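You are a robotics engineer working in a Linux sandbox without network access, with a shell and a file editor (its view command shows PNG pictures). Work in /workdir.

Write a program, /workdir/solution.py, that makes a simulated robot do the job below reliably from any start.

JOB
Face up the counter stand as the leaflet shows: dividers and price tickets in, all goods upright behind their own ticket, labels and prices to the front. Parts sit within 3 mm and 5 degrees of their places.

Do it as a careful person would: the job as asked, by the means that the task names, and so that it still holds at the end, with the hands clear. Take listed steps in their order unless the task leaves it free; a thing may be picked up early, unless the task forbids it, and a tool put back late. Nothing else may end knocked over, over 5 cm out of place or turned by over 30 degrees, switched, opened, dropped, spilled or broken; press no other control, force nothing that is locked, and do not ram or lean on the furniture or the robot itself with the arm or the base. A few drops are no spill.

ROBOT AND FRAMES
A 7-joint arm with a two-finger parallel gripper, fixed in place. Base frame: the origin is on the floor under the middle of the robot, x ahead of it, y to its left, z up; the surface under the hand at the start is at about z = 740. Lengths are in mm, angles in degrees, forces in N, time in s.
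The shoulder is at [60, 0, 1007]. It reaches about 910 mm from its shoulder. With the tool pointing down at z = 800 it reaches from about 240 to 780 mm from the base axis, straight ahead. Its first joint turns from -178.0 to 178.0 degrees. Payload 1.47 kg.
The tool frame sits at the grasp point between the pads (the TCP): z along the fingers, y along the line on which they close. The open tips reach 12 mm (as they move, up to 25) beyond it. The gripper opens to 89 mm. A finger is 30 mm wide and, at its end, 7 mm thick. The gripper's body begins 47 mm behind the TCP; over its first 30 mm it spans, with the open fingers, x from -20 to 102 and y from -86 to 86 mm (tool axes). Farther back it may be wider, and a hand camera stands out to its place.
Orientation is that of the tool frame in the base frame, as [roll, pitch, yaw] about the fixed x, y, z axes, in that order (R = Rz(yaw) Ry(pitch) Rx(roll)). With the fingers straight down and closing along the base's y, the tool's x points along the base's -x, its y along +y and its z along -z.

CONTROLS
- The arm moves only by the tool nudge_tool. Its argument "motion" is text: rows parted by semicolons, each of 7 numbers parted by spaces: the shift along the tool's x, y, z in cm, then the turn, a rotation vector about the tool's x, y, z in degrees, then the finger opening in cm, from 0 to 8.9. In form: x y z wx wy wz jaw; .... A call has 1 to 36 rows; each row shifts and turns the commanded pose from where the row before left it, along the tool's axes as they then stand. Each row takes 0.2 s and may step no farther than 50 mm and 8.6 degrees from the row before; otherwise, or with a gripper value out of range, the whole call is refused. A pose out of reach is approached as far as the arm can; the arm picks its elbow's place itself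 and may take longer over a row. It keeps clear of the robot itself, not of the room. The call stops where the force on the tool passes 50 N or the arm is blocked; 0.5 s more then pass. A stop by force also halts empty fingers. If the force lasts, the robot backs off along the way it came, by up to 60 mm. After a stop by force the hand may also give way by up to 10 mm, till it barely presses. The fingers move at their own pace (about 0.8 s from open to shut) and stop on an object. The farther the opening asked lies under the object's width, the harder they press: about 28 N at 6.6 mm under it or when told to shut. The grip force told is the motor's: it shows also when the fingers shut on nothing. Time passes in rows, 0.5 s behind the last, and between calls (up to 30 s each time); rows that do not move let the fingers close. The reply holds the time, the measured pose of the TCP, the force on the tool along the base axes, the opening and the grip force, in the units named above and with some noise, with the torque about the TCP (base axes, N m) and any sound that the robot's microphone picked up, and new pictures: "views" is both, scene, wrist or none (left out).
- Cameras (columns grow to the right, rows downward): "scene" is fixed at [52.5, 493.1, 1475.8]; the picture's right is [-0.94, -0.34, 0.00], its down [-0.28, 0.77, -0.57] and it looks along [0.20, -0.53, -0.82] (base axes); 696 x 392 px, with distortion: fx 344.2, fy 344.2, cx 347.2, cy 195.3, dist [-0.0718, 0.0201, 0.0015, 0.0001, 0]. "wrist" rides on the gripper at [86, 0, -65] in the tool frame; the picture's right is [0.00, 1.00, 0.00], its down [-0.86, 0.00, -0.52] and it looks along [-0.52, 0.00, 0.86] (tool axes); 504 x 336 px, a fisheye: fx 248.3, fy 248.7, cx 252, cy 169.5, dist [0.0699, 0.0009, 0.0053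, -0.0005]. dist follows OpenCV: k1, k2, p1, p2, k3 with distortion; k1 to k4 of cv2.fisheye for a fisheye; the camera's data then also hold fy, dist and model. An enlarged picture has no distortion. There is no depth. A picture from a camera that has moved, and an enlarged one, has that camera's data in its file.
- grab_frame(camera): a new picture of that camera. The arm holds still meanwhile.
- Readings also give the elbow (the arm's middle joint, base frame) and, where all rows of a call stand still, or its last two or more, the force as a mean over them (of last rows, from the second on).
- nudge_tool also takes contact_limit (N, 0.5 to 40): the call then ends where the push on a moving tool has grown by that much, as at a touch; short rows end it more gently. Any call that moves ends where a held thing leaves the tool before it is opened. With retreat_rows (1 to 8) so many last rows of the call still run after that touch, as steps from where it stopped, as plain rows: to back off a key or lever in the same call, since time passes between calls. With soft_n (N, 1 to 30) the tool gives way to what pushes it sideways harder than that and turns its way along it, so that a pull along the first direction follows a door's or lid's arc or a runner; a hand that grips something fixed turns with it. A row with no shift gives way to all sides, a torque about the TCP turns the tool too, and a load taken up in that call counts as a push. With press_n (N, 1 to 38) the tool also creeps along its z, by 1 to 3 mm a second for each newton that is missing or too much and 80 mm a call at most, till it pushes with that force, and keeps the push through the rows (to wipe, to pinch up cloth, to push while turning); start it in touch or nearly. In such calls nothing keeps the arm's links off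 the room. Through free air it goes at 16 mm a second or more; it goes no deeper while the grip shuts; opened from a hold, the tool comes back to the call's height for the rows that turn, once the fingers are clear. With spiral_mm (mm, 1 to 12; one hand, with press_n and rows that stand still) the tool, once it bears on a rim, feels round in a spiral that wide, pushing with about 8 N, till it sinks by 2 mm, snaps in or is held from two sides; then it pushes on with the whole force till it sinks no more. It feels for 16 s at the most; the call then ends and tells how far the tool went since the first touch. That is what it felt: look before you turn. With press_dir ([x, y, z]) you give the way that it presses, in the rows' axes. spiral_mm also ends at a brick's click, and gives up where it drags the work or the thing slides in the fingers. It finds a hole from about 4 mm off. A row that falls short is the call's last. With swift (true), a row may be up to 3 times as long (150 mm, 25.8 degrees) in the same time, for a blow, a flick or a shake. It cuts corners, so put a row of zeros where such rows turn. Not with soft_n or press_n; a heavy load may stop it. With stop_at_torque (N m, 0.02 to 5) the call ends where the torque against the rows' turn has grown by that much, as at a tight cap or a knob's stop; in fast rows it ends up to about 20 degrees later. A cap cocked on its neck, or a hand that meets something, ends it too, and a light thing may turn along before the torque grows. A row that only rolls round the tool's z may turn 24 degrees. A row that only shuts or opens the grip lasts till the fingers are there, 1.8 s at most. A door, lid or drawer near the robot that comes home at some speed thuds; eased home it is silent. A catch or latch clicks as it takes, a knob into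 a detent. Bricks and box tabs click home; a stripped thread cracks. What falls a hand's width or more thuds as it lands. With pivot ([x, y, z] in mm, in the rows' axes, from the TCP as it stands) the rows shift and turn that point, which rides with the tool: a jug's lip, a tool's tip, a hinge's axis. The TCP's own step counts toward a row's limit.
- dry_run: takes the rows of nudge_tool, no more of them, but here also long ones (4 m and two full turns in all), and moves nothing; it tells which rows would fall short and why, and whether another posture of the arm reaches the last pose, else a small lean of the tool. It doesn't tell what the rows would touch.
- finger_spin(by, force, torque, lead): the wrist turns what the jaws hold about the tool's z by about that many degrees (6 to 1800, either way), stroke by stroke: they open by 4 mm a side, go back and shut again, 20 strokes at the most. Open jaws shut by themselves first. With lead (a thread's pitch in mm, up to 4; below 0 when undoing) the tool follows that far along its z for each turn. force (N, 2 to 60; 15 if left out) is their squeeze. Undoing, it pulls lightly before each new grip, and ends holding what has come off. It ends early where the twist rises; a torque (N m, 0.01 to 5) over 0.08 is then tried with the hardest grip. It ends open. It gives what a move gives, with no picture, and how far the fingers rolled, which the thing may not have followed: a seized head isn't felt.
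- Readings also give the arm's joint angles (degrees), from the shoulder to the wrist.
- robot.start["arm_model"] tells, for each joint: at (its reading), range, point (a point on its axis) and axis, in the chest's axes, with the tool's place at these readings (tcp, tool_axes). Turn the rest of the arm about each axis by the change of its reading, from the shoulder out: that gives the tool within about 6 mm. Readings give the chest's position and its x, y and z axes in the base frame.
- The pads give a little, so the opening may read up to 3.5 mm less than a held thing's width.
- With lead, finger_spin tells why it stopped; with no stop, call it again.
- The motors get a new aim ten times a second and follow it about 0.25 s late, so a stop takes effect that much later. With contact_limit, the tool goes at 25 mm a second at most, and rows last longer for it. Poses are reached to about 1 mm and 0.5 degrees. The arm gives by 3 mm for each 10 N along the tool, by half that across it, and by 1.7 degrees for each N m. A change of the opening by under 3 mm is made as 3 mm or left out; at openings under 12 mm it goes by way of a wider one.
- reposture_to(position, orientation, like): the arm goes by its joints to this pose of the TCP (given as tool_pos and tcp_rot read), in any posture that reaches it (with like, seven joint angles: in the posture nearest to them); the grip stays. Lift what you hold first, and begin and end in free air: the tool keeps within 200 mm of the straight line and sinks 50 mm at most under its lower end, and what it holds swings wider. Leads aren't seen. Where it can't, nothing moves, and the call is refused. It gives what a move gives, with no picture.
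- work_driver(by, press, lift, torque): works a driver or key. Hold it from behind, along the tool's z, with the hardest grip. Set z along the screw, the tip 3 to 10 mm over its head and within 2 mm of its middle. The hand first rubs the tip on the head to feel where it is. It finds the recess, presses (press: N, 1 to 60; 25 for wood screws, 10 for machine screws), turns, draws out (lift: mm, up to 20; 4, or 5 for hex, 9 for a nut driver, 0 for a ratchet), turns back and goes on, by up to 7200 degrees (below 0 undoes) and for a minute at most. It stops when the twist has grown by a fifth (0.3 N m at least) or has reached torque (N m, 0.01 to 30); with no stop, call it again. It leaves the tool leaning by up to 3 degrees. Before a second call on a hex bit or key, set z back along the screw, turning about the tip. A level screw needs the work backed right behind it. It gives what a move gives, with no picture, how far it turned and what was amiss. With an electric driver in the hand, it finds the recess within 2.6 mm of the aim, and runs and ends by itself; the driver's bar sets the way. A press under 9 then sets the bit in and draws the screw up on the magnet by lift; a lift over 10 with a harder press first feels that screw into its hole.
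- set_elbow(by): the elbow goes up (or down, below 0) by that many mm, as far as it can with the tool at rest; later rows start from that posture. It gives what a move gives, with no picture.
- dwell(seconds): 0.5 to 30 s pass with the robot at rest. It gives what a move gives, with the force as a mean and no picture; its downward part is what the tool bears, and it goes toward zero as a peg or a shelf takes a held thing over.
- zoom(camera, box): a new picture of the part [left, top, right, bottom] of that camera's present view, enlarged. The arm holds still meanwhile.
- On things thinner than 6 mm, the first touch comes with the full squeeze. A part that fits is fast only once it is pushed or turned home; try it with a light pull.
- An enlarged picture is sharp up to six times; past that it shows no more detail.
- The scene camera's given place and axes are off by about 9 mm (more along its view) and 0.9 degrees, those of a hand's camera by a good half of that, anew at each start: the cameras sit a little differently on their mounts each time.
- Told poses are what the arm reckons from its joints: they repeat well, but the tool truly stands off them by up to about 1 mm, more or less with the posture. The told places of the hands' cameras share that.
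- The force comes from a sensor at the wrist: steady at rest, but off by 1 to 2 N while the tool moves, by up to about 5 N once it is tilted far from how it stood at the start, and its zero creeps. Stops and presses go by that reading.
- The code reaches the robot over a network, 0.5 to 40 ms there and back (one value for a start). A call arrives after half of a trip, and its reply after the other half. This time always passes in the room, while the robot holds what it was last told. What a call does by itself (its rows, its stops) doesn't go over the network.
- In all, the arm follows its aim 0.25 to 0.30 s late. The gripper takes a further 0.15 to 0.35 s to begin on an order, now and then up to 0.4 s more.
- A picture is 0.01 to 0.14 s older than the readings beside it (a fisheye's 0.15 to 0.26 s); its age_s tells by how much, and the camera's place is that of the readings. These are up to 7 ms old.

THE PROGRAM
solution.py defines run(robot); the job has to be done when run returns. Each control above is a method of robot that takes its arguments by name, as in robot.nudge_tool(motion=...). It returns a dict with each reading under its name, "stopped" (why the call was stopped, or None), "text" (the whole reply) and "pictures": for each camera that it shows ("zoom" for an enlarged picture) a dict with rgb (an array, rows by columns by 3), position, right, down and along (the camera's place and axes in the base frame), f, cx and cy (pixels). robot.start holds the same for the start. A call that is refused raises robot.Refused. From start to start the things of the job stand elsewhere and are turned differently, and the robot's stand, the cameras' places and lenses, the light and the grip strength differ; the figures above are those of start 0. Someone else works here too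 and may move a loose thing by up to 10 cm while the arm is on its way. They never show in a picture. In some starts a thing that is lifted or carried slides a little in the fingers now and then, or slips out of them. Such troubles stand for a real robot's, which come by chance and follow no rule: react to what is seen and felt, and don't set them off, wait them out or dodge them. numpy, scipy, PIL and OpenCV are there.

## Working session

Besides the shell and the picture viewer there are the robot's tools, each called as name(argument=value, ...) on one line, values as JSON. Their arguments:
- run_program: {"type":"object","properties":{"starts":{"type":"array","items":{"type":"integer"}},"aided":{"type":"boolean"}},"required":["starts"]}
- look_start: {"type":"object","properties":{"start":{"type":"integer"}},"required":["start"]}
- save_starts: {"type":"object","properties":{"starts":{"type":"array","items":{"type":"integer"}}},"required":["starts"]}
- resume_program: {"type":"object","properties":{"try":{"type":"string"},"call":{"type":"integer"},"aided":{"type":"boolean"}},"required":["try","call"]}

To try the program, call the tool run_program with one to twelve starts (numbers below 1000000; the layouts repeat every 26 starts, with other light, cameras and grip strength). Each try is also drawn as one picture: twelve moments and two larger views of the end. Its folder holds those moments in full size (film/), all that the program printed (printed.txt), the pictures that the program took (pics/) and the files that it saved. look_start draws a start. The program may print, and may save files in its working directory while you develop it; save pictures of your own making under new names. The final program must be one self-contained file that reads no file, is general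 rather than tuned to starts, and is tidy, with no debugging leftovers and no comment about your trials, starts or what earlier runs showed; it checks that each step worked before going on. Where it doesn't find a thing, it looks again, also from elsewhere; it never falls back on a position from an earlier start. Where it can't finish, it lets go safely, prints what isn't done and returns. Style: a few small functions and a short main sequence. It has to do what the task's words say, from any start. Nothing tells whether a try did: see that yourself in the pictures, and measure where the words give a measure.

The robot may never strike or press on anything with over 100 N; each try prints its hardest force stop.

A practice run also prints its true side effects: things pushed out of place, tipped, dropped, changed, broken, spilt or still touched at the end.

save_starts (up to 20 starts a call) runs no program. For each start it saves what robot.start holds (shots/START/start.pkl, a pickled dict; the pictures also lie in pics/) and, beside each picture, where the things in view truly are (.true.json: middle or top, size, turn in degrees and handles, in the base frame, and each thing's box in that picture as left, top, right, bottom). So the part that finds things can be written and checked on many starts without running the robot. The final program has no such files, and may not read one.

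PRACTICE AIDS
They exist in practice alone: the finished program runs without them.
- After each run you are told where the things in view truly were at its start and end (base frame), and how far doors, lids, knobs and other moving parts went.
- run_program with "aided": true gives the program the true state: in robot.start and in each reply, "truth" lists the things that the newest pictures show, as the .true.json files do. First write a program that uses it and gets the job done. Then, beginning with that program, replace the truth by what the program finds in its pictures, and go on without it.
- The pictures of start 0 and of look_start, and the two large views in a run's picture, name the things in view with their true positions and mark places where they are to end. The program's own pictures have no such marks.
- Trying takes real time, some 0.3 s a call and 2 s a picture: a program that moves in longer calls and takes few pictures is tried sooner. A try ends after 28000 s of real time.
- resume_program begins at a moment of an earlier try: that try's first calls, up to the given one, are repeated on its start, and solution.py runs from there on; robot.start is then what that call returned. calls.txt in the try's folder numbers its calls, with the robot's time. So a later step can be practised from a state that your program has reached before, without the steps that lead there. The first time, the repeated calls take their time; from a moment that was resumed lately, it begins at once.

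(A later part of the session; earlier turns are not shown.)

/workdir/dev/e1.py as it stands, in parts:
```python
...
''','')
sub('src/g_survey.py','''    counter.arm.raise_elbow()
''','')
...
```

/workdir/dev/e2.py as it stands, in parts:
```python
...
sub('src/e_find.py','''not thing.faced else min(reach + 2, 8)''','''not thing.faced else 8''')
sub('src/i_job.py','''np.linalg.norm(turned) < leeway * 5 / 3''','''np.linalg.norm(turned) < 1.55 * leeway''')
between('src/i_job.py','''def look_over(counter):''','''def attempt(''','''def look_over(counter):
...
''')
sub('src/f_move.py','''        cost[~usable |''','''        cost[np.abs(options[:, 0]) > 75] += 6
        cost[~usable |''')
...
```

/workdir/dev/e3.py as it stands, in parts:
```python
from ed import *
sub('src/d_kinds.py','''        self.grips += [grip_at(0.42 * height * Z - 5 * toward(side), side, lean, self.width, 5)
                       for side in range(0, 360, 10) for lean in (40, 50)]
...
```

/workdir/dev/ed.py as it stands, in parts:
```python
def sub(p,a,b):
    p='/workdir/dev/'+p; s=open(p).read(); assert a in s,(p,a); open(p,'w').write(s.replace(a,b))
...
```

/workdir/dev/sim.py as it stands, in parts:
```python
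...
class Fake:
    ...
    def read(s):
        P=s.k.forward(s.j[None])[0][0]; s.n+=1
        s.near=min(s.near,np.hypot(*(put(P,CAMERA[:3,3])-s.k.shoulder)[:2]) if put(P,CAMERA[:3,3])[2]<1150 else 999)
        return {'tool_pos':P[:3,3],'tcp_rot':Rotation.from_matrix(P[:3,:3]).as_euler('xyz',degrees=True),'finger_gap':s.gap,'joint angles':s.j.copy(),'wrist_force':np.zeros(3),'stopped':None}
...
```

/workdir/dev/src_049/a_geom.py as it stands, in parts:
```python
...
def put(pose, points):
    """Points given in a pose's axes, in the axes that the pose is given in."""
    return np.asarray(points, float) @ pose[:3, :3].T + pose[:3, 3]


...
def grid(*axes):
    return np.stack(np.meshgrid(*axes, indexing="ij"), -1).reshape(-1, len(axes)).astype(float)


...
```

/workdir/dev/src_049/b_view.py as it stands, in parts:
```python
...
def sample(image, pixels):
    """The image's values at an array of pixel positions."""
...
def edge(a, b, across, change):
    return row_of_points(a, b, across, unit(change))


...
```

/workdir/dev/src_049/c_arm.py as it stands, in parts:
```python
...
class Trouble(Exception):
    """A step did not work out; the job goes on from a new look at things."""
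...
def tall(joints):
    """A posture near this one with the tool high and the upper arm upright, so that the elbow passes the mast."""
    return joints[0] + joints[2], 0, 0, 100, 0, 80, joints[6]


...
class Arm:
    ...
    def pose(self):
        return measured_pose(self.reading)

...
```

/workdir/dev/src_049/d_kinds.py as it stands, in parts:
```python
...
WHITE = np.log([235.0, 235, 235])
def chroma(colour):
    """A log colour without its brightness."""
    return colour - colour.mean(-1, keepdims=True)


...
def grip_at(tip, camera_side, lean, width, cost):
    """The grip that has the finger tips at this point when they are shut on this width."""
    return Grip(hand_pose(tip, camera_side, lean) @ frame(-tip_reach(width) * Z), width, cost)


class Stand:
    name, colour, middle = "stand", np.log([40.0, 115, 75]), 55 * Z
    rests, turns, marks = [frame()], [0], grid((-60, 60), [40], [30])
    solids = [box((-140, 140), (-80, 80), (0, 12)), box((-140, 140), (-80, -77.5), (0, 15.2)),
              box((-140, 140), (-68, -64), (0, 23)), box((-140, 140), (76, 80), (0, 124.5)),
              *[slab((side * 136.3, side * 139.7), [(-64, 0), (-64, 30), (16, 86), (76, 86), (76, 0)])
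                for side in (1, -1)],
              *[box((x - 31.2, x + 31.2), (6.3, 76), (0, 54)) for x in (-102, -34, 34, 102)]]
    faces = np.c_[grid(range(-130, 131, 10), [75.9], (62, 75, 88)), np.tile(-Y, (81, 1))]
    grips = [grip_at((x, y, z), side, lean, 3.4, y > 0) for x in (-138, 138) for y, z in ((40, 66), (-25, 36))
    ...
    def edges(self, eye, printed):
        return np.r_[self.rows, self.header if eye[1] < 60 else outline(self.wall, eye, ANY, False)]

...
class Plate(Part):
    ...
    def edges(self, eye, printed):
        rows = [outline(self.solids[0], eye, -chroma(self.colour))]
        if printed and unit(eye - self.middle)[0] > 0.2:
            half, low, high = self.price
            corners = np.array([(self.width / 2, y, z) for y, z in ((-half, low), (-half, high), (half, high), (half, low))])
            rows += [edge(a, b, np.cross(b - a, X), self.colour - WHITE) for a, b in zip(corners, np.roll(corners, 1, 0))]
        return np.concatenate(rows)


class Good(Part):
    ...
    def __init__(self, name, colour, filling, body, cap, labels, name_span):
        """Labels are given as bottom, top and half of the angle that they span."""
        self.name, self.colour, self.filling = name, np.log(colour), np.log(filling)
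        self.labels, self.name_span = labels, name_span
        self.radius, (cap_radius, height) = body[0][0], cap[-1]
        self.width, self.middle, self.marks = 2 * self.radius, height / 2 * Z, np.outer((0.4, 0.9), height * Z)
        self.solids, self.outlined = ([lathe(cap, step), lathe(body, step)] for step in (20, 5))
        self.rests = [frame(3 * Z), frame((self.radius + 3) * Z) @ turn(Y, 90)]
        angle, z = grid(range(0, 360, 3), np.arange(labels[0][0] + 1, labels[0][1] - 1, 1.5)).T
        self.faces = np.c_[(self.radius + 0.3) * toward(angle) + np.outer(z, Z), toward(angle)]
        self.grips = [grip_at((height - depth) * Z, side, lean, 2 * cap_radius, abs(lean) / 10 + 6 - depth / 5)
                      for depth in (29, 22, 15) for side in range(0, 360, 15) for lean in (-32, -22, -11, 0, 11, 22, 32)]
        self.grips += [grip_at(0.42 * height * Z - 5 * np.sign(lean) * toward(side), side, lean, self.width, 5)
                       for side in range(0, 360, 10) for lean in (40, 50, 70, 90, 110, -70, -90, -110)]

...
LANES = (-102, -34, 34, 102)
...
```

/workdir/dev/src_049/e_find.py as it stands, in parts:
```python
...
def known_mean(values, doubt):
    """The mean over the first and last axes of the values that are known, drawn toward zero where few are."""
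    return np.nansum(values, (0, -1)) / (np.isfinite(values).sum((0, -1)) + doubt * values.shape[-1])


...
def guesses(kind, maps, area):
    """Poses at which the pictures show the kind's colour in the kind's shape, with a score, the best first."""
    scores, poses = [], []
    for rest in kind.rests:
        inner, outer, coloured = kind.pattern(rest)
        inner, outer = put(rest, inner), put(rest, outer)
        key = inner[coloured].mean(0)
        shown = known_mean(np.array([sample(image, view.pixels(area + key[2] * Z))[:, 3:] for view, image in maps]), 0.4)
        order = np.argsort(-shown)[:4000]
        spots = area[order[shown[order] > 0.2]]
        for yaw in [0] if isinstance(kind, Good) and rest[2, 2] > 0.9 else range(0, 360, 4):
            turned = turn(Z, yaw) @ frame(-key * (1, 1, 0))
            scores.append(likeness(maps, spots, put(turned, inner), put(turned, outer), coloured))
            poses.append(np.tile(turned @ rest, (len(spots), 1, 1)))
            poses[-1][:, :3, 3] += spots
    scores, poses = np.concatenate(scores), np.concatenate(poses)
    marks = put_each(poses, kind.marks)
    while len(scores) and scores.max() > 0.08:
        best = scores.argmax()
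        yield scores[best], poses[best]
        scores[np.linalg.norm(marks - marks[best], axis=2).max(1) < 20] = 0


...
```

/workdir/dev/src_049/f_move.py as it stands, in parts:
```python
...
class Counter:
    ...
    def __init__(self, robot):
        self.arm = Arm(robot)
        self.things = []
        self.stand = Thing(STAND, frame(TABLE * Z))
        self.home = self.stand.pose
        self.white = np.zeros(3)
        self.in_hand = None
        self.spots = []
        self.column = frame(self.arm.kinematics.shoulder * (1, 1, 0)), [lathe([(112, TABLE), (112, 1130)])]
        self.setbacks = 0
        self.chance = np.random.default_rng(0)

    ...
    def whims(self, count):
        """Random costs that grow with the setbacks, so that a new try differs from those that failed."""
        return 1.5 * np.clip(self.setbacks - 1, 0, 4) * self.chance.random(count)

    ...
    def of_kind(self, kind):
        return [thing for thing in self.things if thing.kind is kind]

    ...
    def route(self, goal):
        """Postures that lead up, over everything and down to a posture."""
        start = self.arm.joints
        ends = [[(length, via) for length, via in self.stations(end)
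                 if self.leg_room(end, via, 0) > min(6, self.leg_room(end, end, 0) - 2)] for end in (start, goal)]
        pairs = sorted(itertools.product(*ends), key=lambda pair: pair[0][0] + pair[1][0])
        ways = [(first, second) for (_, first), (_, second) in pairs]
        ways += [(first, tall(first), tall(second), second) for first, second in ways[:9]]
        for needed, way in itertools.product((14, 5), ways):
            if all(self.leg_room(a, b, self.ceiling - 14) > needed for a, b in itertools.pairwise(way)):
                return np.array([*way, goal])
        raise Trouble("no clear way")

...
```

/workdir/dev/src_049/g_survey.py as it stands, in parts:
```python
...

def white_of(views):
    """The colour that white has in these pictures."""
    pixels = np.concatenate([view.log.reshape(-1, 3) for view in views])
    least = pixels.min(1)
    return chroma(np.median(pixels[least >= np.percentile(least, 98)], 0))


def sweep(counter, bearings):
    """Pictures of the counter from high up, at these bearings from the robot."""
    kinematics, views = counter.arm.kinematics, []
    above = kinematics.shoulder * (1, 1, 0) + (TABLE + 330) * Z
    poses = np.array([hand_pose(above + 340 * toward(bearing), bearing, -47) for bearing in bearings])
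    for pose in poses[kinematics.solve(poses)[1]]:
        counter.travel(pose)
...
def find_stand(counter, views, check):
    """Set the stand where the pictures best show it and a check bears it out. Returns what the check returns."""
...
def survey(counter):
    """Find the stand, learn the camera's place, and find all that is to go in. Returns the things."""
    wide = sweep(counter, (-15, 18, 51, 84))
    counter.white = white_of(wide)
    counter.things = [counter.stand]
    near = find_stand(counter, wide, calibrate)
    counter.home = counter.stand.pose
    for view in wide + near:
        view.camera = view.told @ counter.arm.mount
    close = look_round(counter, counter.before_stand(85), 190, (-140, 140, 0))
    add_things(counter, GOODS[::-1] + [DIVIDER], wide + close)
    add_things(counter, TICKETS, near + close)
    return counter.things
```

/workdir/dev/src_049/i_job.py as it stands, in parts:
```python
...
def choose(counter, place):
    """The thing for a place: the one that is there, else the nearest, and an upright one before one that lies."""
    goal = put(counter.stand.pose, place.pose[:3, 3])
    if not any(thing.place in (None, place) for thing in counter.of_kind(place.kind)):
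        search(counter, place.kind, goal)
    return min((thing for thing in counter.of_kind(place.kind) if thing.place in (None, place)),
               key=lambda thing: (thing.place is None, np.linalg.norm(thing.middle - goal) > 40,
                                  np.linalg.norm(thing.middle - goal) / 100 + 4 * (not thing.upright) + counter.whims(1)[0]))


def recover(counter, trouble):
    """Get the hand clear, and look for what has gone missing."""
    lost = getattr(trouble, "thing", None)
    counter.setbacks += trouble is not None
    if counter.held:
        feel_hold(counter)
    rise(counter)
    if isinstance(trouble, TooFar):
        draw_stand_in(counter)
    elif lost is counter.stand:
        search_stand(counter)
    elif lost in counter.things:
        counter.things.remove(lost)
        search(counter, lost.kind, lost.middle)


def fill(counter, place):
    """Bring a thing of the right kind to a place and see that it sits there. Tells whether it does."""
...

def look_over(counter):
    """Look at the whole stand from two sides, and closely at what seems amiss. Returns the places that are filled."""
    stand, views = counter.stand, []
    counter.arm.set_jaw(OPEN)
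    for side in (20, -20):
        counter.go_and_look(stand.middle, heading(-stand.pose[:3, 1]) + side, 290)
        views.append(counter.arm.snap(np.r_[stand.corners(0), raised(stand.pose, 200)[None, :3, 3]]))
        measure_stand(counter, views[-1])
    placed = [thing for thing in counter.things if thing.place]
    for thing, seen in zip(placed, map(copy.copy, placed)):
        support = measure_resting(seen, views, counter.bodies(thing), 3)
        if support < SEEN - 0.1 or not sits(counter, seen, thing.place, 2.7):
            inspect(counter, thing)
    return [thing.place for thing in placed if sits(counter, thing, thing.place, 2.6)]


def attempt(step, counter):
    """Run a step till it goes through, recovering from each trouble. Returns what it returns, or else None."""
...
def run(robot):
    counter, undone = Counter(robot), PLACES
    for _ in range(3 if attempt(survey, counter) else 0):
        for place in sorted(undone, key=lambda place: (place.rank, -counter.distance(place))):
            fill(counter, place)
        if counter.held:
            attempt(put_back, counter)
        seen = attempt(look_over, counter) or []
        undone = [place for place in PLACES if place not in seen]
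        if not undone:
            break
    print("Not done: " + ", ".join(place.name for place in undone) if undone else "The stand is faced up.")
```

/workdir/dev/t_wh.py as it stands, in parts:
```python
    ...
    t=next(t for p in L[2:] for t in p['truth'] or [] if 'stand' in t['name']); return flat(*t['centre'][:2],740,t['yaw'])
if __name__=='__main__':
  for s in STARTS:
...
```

```bash
cd /workdir/dev && cat ed.py && python - <<'E'
from ed import *
sub('src/d_kinds.py','np.log([40.0, 115, 75])','np.log([60.0, 115, 86])')
sub('src/g_survey.py','''def white_of(views):
    """The colour that white has in these pictures."""
    pixels = np.concatenate([view.log.reshape(-1, 3) for view in views])
    least = pixels.min(1)
    return chroma(np.median(pixels[least >= np.percentile(least, 98)], 0))
''','''def white_of(views):
    """Roughly the colour that white has in these pictures, leaving out the gripper at their lower rim."""
    pixels = np.concatenate([view.log[:-40].reshape(-1, 3) for view in views])
    least = pixels.min(1)
    return chroma(np.median(pixels[least >= np.percentile(least, 95)], 0))


def white_on_stand(stand, views):
    """The colour that white has on the counter, going by the cream steps of the empty stand."""
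    steps = put(stand.pose, grid(LANES, (20, 35, 50), [54]))
    colours = np.concatenate([sample(view.log, view.pixels(steps)) for view in views])
    return chroma(np.median(colours, 0) - np.log([232, 231, 225]))
''')
sub('src/g_survey.py','''    wide = sweep(counter, (-15, 18, 51, 84))
    counter.white = white_of(wide)
    counter.things = [counter.stand]
    near = find_stand(counter, wide, calibrate)
    counter.home = counter.stand.pose
    for view in wide + near:
        view.camera = view.told @ counter.arm.mount
''','''    wide = sweep(counter, np.linspace(-15, 84, 4 + counter.setbacks))
    counter.white, counter.things = white_of(wide), [counter.stand]
    near = find_stand(counter, wide, calibrate)
    for view in wide + near:
        view.camera = view.told @ counter.arm.mount
    counter.white, counter.home = white_on_stand(counter.stand, near), counter.stand.pose
''')
sub('src/f_move.py','''        self.home = self.stand.pose
''','''        self.home = None
''')
sub('src/i_job.py','''    elif lost is counter.stand:
''','''    elif lost is counter.stand and counter.home is not None:
''')
E
grep -n "lost in counter.things" -B8 -A4 src/i_job.py
```

```text
def sub(p,a,b):
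    p='/workdir/dev/'+p; s=open(p).read(); assert a in s,(p,a); open(p,'w').write(s.replace(a,b))
def between(p,a,b,new):
    p='/workdir/dev/'+p; s=open(p).read(); i=s.index(a); j=s.index(b,i) if b else len(s); open(p,'w').write(s[:i]+new+s[j:])
94-    counter.setbacks += trouble is not None
95-    if counter.held:
96-        feel_hold(counter)
97-    rise(counter)
98-    if isinstance(trouble, TooFar):
99-        draw_stand_in(counter)
100-    elif lost is counter.stand and counter.home is not None:
101-        search_stand(counter)
102:    elif lost in counter.things:
103-        counter.things.remove(lost)
104-        search(counter, lost.kind, lost.middle)
105-
106-
```

```bash
cd /workdir/dev && python - <<'E'
from ed import *
sub('src/i_job.py','''    elif lost is counter.stand and counter.home is not None:
''','''    elif lost is counter.stand:
''')
sub('src/g_survey.py','''    near = find_stand(counter, wide, calibrate)
''','''    try:
        near = find_stand(counter, wide, calibrate)
    except Lost as lost:
        raise Trouble("the stand was not found") from lost
''')
sub('src/f_move.py','''        ways = [(first, second) for (_, first), (_, second) in pairs]
        ways += [(first, tall(first), tall(second), second) for first, second in ways[:9]]
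        for needed, way in itertools.product((14, 5), ways):
''','''        low = [(first, second) for (_, first), (_, second) in pairs]
        high = [(first, tall(first), tall(second), second) for first, second in low[:9]]
        for needed, way in itertools.product((14, 5), high + low if self.setbacks % 4 == 3 else low + high):
''')
sub('src/i_job.py','''    return min((thing for thing in counter.of_kind(place.kind) if thing.place in (None, place)),
               key=lambda thing: (thing.place is None, np.linalg.norm(thing.middle - goal) > 40,
                                  np.linalg.norm(thing.middle - goal) / 100 + 4 * (not thing.upright) + counter.whims(1)[0]))
''','''    return min((thing for thing in counter.of_kind(place.kind) if thing.place in (None, place)), key=trouble_with)
''')
sub('src/i_job.py','''    goal = put(counter.stand.pose, place.pose[:3, 3])
    if not any(''','''    goal = put(counter.stand.pose, place.pose[:3, 3])

    def trouble_with(thing):
        distance = np.linalg.norm(thing.middle - goal)
        return thing.place is None, distance > 40, distance / 100 + 4 * (not thing.upright) + counter.whims(1)[0]

    if not any(''')
sub('src/i_job.py','''def look_over(counter):''','''def fill_in_order(counter, places):
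    """Fill places step by step, the farthest first. Those that fail are tried again before the next step."""
    places = sorted(places, key=lambda place: (place.rank, -counter.distance(place)))
    for _, step in itertools.groupby(places, key=lambda place: int(place.rank)):
        for place in [place for place in step if not fill(counter, place)]:
            fill(counter, place)
    if counter.held:
        attempt(put_back, counter)


def look_over(counter):''')
sub('src/i_job.py','''        for place in sorted(undone, key=lambda place: (place.rank, -counter.distance(place))):
            fill(counter, place)
        if counter.held:
            attempt(put_back, counter)
        seen''','''        fill_in_order(counter, undone)
        seen''')
E
awk 'length>120{print FILENAME": "FNR": "length}' src/*.py; sh mk.sh xu
```

```text
src/d_kinds.py: 110: 125
src/d_kinds.py: 111: 122
src/d_kinds.py: 131: 121
src/e_find.py: 197: 121
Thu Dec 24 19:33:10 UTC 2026
```

```bash
cd /workdir/dev && python - <<'E'
from ed import *
sub('src/d_kinds.py','''            corners = np.array([(self.width / 2, y, z) for y, z in ((-half, low), (-half, high), (half, high), (half, low))])
            rows += [edge(a, b, np.cross(b - a, X), self.colour - WHITE) for a, b in zip(corners, np.roll(corners, 1, 0))]
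''','''            corners = grid([self.width / 2], (-half, half), (low, high))[[0, 2, 3, 1, 0]]
            rows += [edge(a, b, np.cross(b - a, X), self.colour - WHITE) for a, b in itertools.pairwise(corners)]
''')
sub('src/d_kinds.py','''        self.grips = [grip_at((height - depth) * Z, side, lean, 2 * cap_radius, abs(lean) / 10 + 6 - depth / 5)
                      for depth in (29, 22, 15) for side in range(0, 360, 15) for lean in (-32, -22, -11, 0, 11, 22, 32)]
''','''        self.grips = [grip_at((height - depth) * Z, side, lean, 2 * cap_radius, abs(lean) / 10 + 6 - depth / 5)
                      for depth, side, lean in grid((29, 22, 15), range(0, 360, 15), (-32, -22, -11, 0, 11, 22, 32))]
''')
sub('src/e_find.py','''        shown = known_mean(np.array([sample(image, view.pixels(area + key[2] * Z))[:, 3:] for view, image in maps]), 0.4)
''','''        shown = [sample(image, view.pixels(area + key[2] * Z))[:, 3:] for view, image in maps]
        shown = known_mean(np.array(shown), 0.4)
''')
E
export OMP_NUM_THREADS=1 OPENBLAS_NUM_THREADS=1
cat > t_x.py <<'E'
import glob,numpy as np
def ld(d):
    g={'__name__':'x'}; exec(''.join(open(f).read() for f in sorted(glob.glob(d+'/*.py'))),g); return g
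a,b=ld('src_049'),ld('src')
ea,eb=(g['TICKETS'][0].edges(np.array((200.,10,100)),True) for g in (a,b))
srt=lambda e:e[np.lexsort(e.round(3).T)]
print(ea.shape,eb.shape,np.abs(srt(ea)-srt(eb)).max())
print(max(np.abs(x.pose-y.pose).max()+abs(x.cost-y.cost) for x,y in zip(a['GOODS'][0].grips,b['GOODS'][0].grips)))
E
python t_x.py; sh mk.sh xu
```

```text
(113, 12) (113, 12) 0.0
0.0
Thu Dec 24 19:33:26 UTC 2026
```

run_program(starts=[0,14,16,17,18,19,22,24], aided=true)

```text
start 0: the program ran to its end; ended at 1222 s after 746 calls; force stops 0; side effects: none; picture: runs/050_start0/film.png
truly, at the start (base frame, mm): counter stand middle [510.0, 126.0, 802.0], turned -88.0 degrees; lane divider middle [291.0, 218.0, 787.0], turned 4.0 degrees; lane divider middle [327.0, 221.0, 787.0], turned 4.0 degrees; lane divider middle [363.0, 224.0, 787.0], turned 4.0 degrees; soy sauce price ticket middle [372.0, 32.0, 764.0], turned -86.0 degrees; small soy sauce bottle middle [370.0, 450.0, 767.0], turned 0.0 degrees; small soy sauce bottle middle [470.0, -175.0, 819.0], turned 80.0 degrees; vinegar price ticket middle [306.0, 101.0, 764.0], turned -86.0 degrees; small vinegar bottle middle [470.0, 455.0, 819.0], turned -165.0 degrees; small vinegar bottle middle [370.0, -170.0, 767.0], turned -180.0 degrees; sugar price ticket middle [312.0, 27.0, 764.0], turned -86.0 degrees; small sugar jar middle [470.0, 371.0, 795.0], turned -30.0 degrees; small sugar jar middle [470.0, -91.0, 795.0], turned 130.0 degrees; salt price ticket middle [366.0, 106.0, 764.0], turned -86.0 degrees; small salt jar middle [470.0, 539.0, 795.0], turned 40.0 degrees; small salt jar middle [496.0, -262.0, 795.0], turned -86.0 degrees
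truly, at the end (base frame, mm): counter stand middle [510.0, 126.0, 802.0], turned -88.0 degrees; lane divider middle [518.0, 58.0, 794.0], turned -88.0 degrees; lane divider middle [517.0, 126.0, 794.0], turned -88.0 degrees; lane divider middle [514.0, 194.0, 794.0], turned -88.0 degrees; soy sauce price ticket middle [433.0, 225.0, 765.0], turned -89.0 degrees; small soy sauce bottle middle [478.0, 226.0, 827.0], turned -89.0 degrees; small soy sauce bottle middle [548.0, 229.0, 872.0], turned -88.0 degrees; vinegar price ticket middle [435.0, 158.0, 765.0], turned -88.0 degrees; small vinegar bottle middle [550.0, 160.0, 872.0], turned -87.0 degrees; small vinegar bottle middle [481.0, 159.0, 827.0], turned -88.0 degrees; sugar price ticket middle [438.0, 89.0, 765.0], turned -89.0 degrees; small sugar jar middle [484.0, 91.0, 803.0], turned -90.0 degrees; small sugar jar middle [552.0, 93.0, 848.0], turned -87.0 degrees; salt price ticket middle [440.0, 21.0, 765.0], turned -88.0 degrees; small salt jar middle [485.0, 23.0, 803.0], turned -87.0 degrees; small salt jar middle [554.0, 25.0, 848.0], turned -86.0 degrees
back vinegar bottle: the vinegar bottle slid too far in the fingers
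The stand is faced up.
EVAL worst 1.9 mm 2.1 deg;

start 14: the program ran to its end; ended at 1238 s after 772 calls; force stops 0; side effects: none; picture: runs/050_start14/film.png
truly, at the start (base frame, mm): counter stand middle [344.0, 452.0, 802.0], turned -40.0 degrees; lane divider middle [123.0, 367.0, 787.0], turned 40.0 degrees; lane divider middle [151.0, 390.0, 787.0], turned 40.0 degrees; lane divider middle [178.0, 413.0, 787.0], turned 40.0 degrees; soy sauce price ticket middle [296.0, 262.0, 764.0], turned -50.0 degrees; small soy sauce bottle middle [14.0, 580.0, 767.0], turned 45.0 degrees; small soy sauce bottle middle [527.0, 209.0, 819.0], turned 125.0 degrees; vinegar price ticket middle [203.0, 280.0, 764.0], turned -50.0 degrees; small vinegar bottle middle [81.0, 654.0, 819.0], turned -120.0 degrees; small vinegar bottle middle [453.0, 141.0, 767.0], turned -135.0 degrees; sugar price ticket middle [250.0, 223.0, 764.0], turned -50.0 degrees; small sugar jar middle [141.0, 595.0, 795.0], turned 15.0 degrees; small sugar jar middle [467.0, 268.0, 795.0], turned 175.0 degrees; salt price ticket middle [249.0, 318.0, 764.0], turned -50.0 degrees; small salt jar middle [22.0, 713.0, 795.0], turned 85.0 degrees; small salt jar middle [586.0, 149.0, 795.0], turned -100.0 degrees
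truly, at the end (base frame, mm): counter stand middle [344.0, 452.0, 802.0], turned -40.0 degrees; lane divider middle [399.0, 412.0, 794.0], turned -40.0 degrees; lane divider middle [347.0, 456.0, 794.0], turned -40.0 degrees; lane divider middle [295.0, 500.0, 794.0], turned -40.0 degrees; soy sauce price ticket middle [218.0, 462.0, 765.0], turned -40.0 degrees; small soy sauce bottle middle [248.0, 495.0, 827.0], turned -41.0 degrees; small soy sauce bottle middle [293.0, 549.0, 872.0], turned -40.0 degrees; vinegar price ticket middle [270.0, 418.0, 765.0], turned -40.0 degrees; small vinegar bottle middle [345.0, 505.0, 872.0], turned -40.0 degrees; small vinegar bottle middle [299.0, 451.0, 827.0], turned -38.0 degrees; sugar price ticket middle [322.0, 374.0, 765.0], turned -40.0 degrees; small sugar jar middle [351.0, 407.0, 803.0], turned -39.0 degrees; small sugar jar middle [396.0, 461.0, 848.0], turned -39.0 degrees; salt price ticket middle [373.0, 330.0, 765.0], turned -40.0 degrees; small salt jar middle [403.0, 364.0, 803.0], turned -42.0 degrees; small salt jar middle [448.0, 416.0, 848.0], turned -39.0 degrees
divider 3: the divider slipped out
vinegar ticket: the vinegar ticket met something on its way in
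The stand is faced up.
EVAL worst 1.5 mm 2.5 deg;

start 16: the program ran to its end; ended at 1213 s after 769 calls; force stops 0; side effects: none; picture: runs/050_start16/film.png
truly, at the start (base frame, mm): counter stand middle [445.0, 492.0, 802.0], turned -49.0 degrees; lane divider middle [235.0, 418.0, 787.0], turned 43.0 degrees; lane divider middle [262.0, 443.0, 787.0], turned 43.0 degrees; lane divider middle [288.0, 467.0, 787.0], turned 43.0 degrees; soy sauce price ticket middle [415.0, 323.0, 764.0], turned -47.0 degrees; small soy sauce bottle middle [120.0, 615.0, 767.0], turned 45.0 degrees; small soy sauce bottle middle [633.0, 244.0, 819.0], turned 125.0 degrees; vinegar price ticket middle [320.0, 336.0, 764.0], turned -47.0 degrees; small vinegar bottle middle [187.0, 689.0, 819.0], turned -120.0 degrees; small vinegar bottle middle [559.0, 177.0, 767.0], turned -135.0 degrees; sugar price ticket middle [371.0, 282.0, 764.0], turned -47.0 degrees; small sugar jar middle [247.0, 630.0, 795.0], turned 15.0 degrees; small sugar jar middle [573.0, 303.0, 795.0], turned 175.0 degrees; salt price ticket middle [364.0, 377.0, 764.0], turned -47.0 degrees; small salt jar middle [128.0, 749.0, 795.0], turned 85.0 degrees; small salt jar middle [692.0, 185.0, 795.0], turned -100.0 degrees
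truly, at the end (base frame, mm): counter stand middle [445.0, 492.0, 802.0], turned -49.0 degrees; lane divider middle [494.0, 445.0, 794.0], turned -49.0 degrees; lane divider middle [449.0, 496.0, 794.0], turned -49.0 degrees; lane divider middle [405.0, 547.0, 794.0], turned -49.0 degrees; soy sauce price ticket middle [323.0, 521.0, 765.0], turned -49.0 degrees; small soy sauce bottle middle [357.0, 551.0, 827.0], turned -50.0 degrees; small soy sauce bottle middle [410.0, 596.0, 872.0], turned -49.0 degrees; vinegar price ticket middle [368.0, 470.0, 765.0], turned -49.0 degrees; small vinegar bottle middle [455.0, 546.0, 872.0], turned -49.0 degrees; small vinegar bottle middle [401.0, 500.0, 827.0], turned -50.0 degrees; sugar price ticket middle [411.0, 419.0, 765.0], turned -49.0 degrees; small sugar jar middle [445.0, 448.0, 803.0], turned -51.0 degrees; small sugar jar middle [498.0, 494.0, 848.0], turned -48.0 degrees; salt price ticket middle [455.0, 367.0, 765.0], turned -48.0 degrees; small salt jar middle [489.0, 397.0, 803.0], turned -50.0 degrees; small salt jar middle [543.0, 442.0, 848.0], turned -48.0 degrees
sugar ticket: the sugar ticket met something on its way in
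salt ticket: the salt ticket met something on its way in
The stand is faced up.
EVAL worst 1.8 mm 1.6 deg;

start 17: the program ran to its end; ended at 1319 s after 824 calls; force stops 0; side effects: none; picture: runs/050_start17/film.png
truly, at the start (base frame, mm): counter stand middle [408.0, 505.0, 802.0], turned -41.0 degrees; lane divider middle [197.0, 431.0, 787.0], turned 45.0 degrees; lane divider middle [223.0, 456.0, 787.0], turned 45.0 degrees; lane divider middle [248.0, 482.0, 787.0], turned 45.0 degrees; soy sauce price ticket middle [380.0, 342.0, 764.0], turned -45.0 degrees; small soy sauce bottle middle [85.0, 651.0, 767.0], turned 45.0 degrees; small soy sauce bottle middle [598.0, 279.0, 819.0], turned 125.0 degrees; vinegar price ticket middle [285.0, 351.0, 764.0], turned -45.0 degrees; small vinegar bottle middle [152.0, 725.0, 819.0], turned -120.0 degrees; small vinegar bottle middle [523.0, 212.0, 767.0], turned -135.0 degrees; sugar price ticket middle [337.0, 299.0, 764.0], turned -45.0 degrees; small sugar jar middle [202.0, 655.0, 795.0], turned 92.0 degrees; small sugar jar middle [538.0, 339.0, 795.0], turned 175.0 degrees; salt price ticket middle [327.0, 394.0, 764.0], turned -45.0 degrees; small salt jar middle [93.0, 784.0, 795.0], turned 85.0 degrees; small salt jar middle [677.0, 237.0, 795.0], turned -138.0 degrees
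truly, at the end (base frame, mm): counter stand middle [408.0, 505.0, 802.0], turned -41.0 degrees; lane divider middle [462.0, 465.0, 794.0], turned -41.0 degrees; lane divider middle [413.0, 510.0, 794.0], turned -41.0 degrees; lane divider middle [361.0, 555.0, 794.0], turned -41.0 degrees; soy sauce price ticket middle [282.0, 518.0, 765.0], turned -41.0 degrees; small soy sauce bottle middle [312.0, 551.0, 827.0], turned -43.0 degrees; small soy sauce bottle middle [359.0, 604.0, 872.0], turned -41.0 degrees; vinegar price ticket middle [334.0, 473.0, 765.0], turned -41.0 degrees; small vinegar bottle middle [410.0, 559.0, 872.0], turned -43.0 degrees; small vinegar bottle middle [363.0, 507.0, 827.0], turned -40.0 degrees; sugar price ticket middle [385.0, 428.0, 765.0], turned -42.0 degrees; small sugar jar middle [413.0, 462.0, 803.0], turned -40.0 degrees; small sugar jar middle [460.0, 513.0, 848.0], turned -41.0 degrees; salt price ticket middle [436.0, 382.0, 765.0], turned -41.0 degrees; small salt jar middle [465.0, 416.0, 803.0], turned -42.0 degrees; small salt jar middle [512.0, 470.0, 848.0], turned -42.0 degrees
The stand is faced up.
EVAL worst 1.9 mm 1.5 deg;

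start 18: the program ran to its end; ended at 1229 s after 746 calls; force stops 0; side effects: none; picture: runs/050_start18/film.png
truly, at the start (base frame, mm): counter stand middle [306.0, 505.0, 802.0], turned -59.0 degrees; lane divider middle [92.0, 406.0, 787.0], turned 45.0 degrees; lane divider middle [117.0, 432.0, 787.0], turned 45.0 degrees; lane divider middle [143.0, 457.0, 787.0], turned 45.0 degrees; soy sauce price ticket middle [274.0, 317.0, 764.0], turned -45.0 degrees; small soy sauce bottle middle [-21.0, 615.0, 767.0], turned 45.0 degrees; small soy sauce bottle middle [491.0, 244.0, 819.0], turned 125.0 degrees; vinegar price ticket middle [179.0, 327.0, 764.0], turned -45.0 degrees; small vinegar bottle middle [46.0, 689.0, 819.0], turned -120.0 degrees; small vinegar bottle middle [417.0, 177.0, 767.0], turned -135.0 degrees; sugar price ticket middle [232.0, 274.0, 764.0], turned -45.0 degrees; small sugar jar middle [105.0, 630.0, 795.0], turned 15.0 degrees; small sugar jar middle [432.0, 303.0, 795.0], turned 175.0 degrees; salt price ticket middle [222.0, 369.0, 764.0], turned -45.0 degrees; small salt jar middle [-13.0, 749.0, 795.0], turned 85.0 degrees; small salt jar middle [561.0, 185.0, 795.0], turned -82.0 degrees
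truly, at the end (base frame, mm): counter stand middle [306.0, 505.0, 802.0], turned -59.0 degrees; lane divider middle [345.0, 450.0, 794.0], turned -59.0 degrees; lane divider middle [310.0, 508.0, 794.0], turned -60.0 degrees; lane divider middle [276.0, 567.0, 794.0], turned -60.0 degrees; soy sauce price ticket middle [191.0, 555.0, 765.0], turned -60.0 degrees; small soy sauce bottle middle [229.0, 577.0, 827.0], turned -59.0 degrees; small soy sauce bottle middle [290.0, 615.0, 872.0], turned -61.0 degrees; vinegar price ticket middle [225.0, 498.0, 765.0], turned -60.0 degrees; small vinegar bottle middle [325.0, 555.0, 872.0], turned -60.0 degrees; small vinegar bottle middle [263.0, 520.0, 827.0], turned -58.0 degrees; sugar price ticket middle [259.0, 439.0, 765.0], turned -60.0 degrees; small sugar jar middle [298.0, 462.0, 803.0], turned -61.0 degrees; small sugar jar middle [357.0, 496.0, 848.0], turned -60.0 degrees; salt price ticket middle [294.0, 380.0, 765.0], turned -60.0 degrees; small salt jar middle [333.0, 403.0, 803.0], turned -60.0 degrees; small salt jar middle [393.0, 439.0, 848.0], turned -59.0 degrees
salt ticket: the salt ticket met something on its way in
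The stand is faced up.
EVAL worst 1.7 mm 1.5 deg;

start 19: the program ran to its end; ended at 1251 s after 781 calls; force stops 0; side effects: none; picture: runs/050_start19/film.png
truly, at the start (base frame, mm): counter stand middle [322.0, 541.0, 802.0], turned -41.0 degrees; lane divider middle [126.0, 442.0, 787.0], turned 46.0 degrees; lane divider middle [151.0, 467.0, 787.0], turned 46.0 degrees; lane divider middle [176.0, 493.0, 787.0], turned 46.0 degrees; soy sauce price ticket middle [310.0, 356.0, 764.0], turned -44.0 degrees; small soy sauce bottle middle [14.0, 651.0, 767.0], turned 45.0 degrees; small soy sauce bottle middle [527.0, 279.0, 819.0], turned 125.0 degrees; vinegar price ticket middle [215.0, 364.0, 764.0], turned -44.0 degrees; small vinegar bottle middle [81.0, 725.0, 819.0], turned -120.0 degrees; small vinegar bottle middle [453.0, 212.0, 767.0], turned -135.0 degrees; sugar price ticket middle [268.0, 313.0, 764.0], turned -44.0 degrees; small sugar jar middle [141.0, 665.0, 795.0], turned 15.0 degrees; small sugar jar middle [467.0, 339.0, 795.0], turned 175.0 degrees; salt price ticket middle [256.0, 407.0, 764.0], turned -44.0 degrees; small salt jar middle [22.0, 784.0, 795.0], turned 85.0 degrees; small salt jar middle [630.0, 161.0, 791.0], turned 68.0 degrees
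truly, at the end (base frame, mm): counter stand middle [322.0, 541.0, 802.0], turned -41.0 degrees; lane divider middle [377.0, 501.0, 794.0], turned -40.0 degrees; lane divider middle [326.0, 545.0, 794.0], turned -40.0 degrees; lane divider middle [274.0, 590.0, 794.0], turned -41.0 degrees; soy sauce price ticket middle [197.0, 551.0, 765.0], turned -41.0 degrees; small soy sauce bottle middle [226.0, 586.0, 827.0], turned -41.0 degrees; small soy sauce bottle middle [272.0, 640.0, 872.0], turned -41.0 degrees; vinegar price ticket middle [248.0, 508.0, 765.0], turned -41.0 degrees; small vinegar bottle middle [323.0, 595.0, 872.0], turned -41.0 degrees; small vinegar bottle middle [277.0, 542.0, 827.0], turned -42.0 degrees; sugar price ticket middle [299.0, 463.0, 765.0], turned -40.0 degrees; small sugar jar middle [329.0, 496.0, 803.0], turned -41.0 degrees; small sugar jar middle [374.0, 550.0, 848.0], turned -41.0 degrees; salt price ticket middle [350.0, 418.0, 765.0], turned -40.0 degrees; small salt jar middle [380.0, 452.0, 803.0], turned -41.0 degrees; small salt jar middle [426.0, 506.0, 848.0], turned -41.0 degrees
salt ticket: the salt ticket met something on its way in
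salt ticket: the salt ticket met something on its way in
The stand is faced up.
EVAL worst 1.3 mm 1.1 deg;

start 22: the program ran to its end; ended at 1289 s after 802 calls; force stops 0; side effects: none; picture: runs/050_start22/film.png
truly, at the start (base frame, mm): counter stand middle [326.0, 543.0, 802.0], turned -48.0 degrees; lane divider middle [127.0, 431.0, 787.0], turned 45.0 degrees; lane divider middle [152.0, 456.0, 787.0], turned 45.0 degrees; lane divider middle [177.0, 482.0, 787.0], turned 45.0 degrees; soy sauce price ticket middle [309.0, 342.0, 764.0], turned -45.0 degrees; small soy sauce bottle middle [14.0, 651.0, 767.0], turned 45.0 degrees; small soy sauce bottle middle [527.0, 279.0, 819.0], turned 125.0 degrees; vinegar price ticket middle [214.0, 351.0, 764.0], turned -45.0 degrees; small vinegar bottle middle [81.0, 725.0, 819.0], turned -120.0 degrees; small vinegar bottle middle [453.0, 212.0, 767.0], turned -135.0 degrees; sugar price ticket middle [267.0, 299.0, 764.0], turned -45.0 degrees; small sugar jar middle [141.0, 665.0, 795.0], turned 15.0 degrees; small sugar jar middle [467.0, 339.0, 795.0], turned 175.0 degrees; salt price ticket middle [257.0, 394.0, 764.0], turned -45.0 degrees; small salt jar middle [22.0, 784.0, 795.0], turned 85.0 degrees; small salt jar middle [586.0, 220.0, 795.0], turned -100.0 degrees
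truly, at the end (base frame, mm): counter stand middle [326.0, 543.0, 802.0], turned -48.0 degrees; lane divider middle [376.0, 496.0, 794.0], turned -48.0 degrees; lane divider middle [330.0, 546.0, 794.0], turned -48.0 degrees; lane divider middle [285.0, 597.0, 794.0], turned -48.0 degrees; soy sauce price ticket middle [203.0, 569.0, 765.0], turned -48.0 degrees; small soy sauce bottle middle [235.0, 599.0, 827.0], turned -49.0 degrees; small soy sauce bottle middle [289.0, 645.0, 872.0], turned -50.0 degrees; vinegar price ticket middle [249.0, 520.0, 765.0], turned -48.0 degrees; small vinegar bottle middle [333.0, 595.0, 872.0], turned -48.0 degrees; small vinegar bottle middle [283.0, 549.0, 827.0], turned -46.0 degrees; sugar price ticket middle [294.0, 469.0, 765.0], turned -48.0 degrees; small sugar jar middle [327.0, 498.0, 803.0], turned -49.0 degrees; small sugar jar middle [379.0, 544.0, 848.0], turned -47.0 degrees; salt price ticket middle [340.0, 419.0, 765.0], turned -48.0 degrees; small salt jar middle [374.0, 447.0, 803.0], turned -49.0 degrees; small salt jar middle [424.0, 495.0, 848.0], turned -46.0 degrees
The stand is faced up.
EVAL worst 1.5 mm 2.1 deg;

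start 24: the program ran to its end; ended at 1136 s after 721 calls; force stops 0; side effects: none; picture: runs/050_start24/film.png
truly, at the start (base frame, mm): counter stand middle [364.0, 415.0, 802.0], turned -39.0 degrees; lane divider middle [159.0, 320.0, 787.0], turned 47.0 degrees; lane divider middle [184.0, 346.0, 787.0], turned 47.0 degrees; lane divider middle [208.0, 373.0, 787.0], turned 47.0 degrees; soy sauce price ticket middle [346.0, 239.0, 764.0], turned -43.0 degrees; small soy sauce bottle middle [50.0, 544.0, 767.0], turned 45.0 degrees; small soy sauce bottle middle [562.0, 173.0, 819.0], turned 125.0 degrees; vinegar price ticket middle [250.0, 244.0, 764.0], turned -43.0 degrees; small vinegar bottle middle [117.0, 619.0, 819.0], turned -120.0 degrees; small vinegar bottle middle [488.0, 106.0, 767.0], turned -135.0 degrees; sugar price ticket middle [305.0, 194.0, 764.0], turned -43.0 degrees; small sugar jar middle [176.0, 559.0, 795.0], turned 15.0 degrees; small sugar jar middle [503.0, 233.0, 795.0], turned 175.0 degrees; salt price ticket middle [291.0, 289.0, 764.0], turned -43.0 degrees; small salt jar middle [57.0, 678.0, 795.0], turned 85.0 degrees; small salt jar middle [638.0, 135.0, 795.0], turned -68.0 degrees
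truly, at the end (base frame, mm): counter stand middle [364.0, 415.0, 802.0], turned -39.0 degrees; lane divider middle [367.0, 419.0, 794.0], turned -39.0 degrees; lane divider middle [420.0, 377.0, 794.0], turned -39.0 degrees; lane divider middle [314.0, 462.0, 794.0], turned -38.0 degrees; soy sauce price ticket middle [239.0, 421.0, 765.0], turned -38.0 degrees; small soy sauce bottle middle [266.0, 456.0, 827.0], turned -40.0 degrees; small soy sauce bottle middle [310.0, 511.0, 872.0], turned -39.0 degrees; vinegar price ticket middle [292.0, 378.0, 765.0], turned -39.0 degrees; small vinegar bottle middle [363.0, 469.0, 872.0], turned -40.0 degrees; small vinegar bottle middle [320.0, 414.0, 827.0], turned -39.0 degrees; sugar price ticket middle [344.0, 337.0, 765.0], turned -39.0 degrees; small sugar jar middle [373.0, 373.0, 803.0], turned -38.0 degrees; small sugar jar middle [417.0, 426.0, 848.0], turned -39.0 degrees; salt price ticket middle [398.0, 294.0, 765.0], turned -38.0 degrees; small salt jar middle [425.0, 329.0, 803.0], turned -39.0 degrees; small salt jar middle [470.0, 384.0, 848.0], turned -38.0 degrees
The stand is faced up.
EVAL worst 2.0 mm 1.4 deg;
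```

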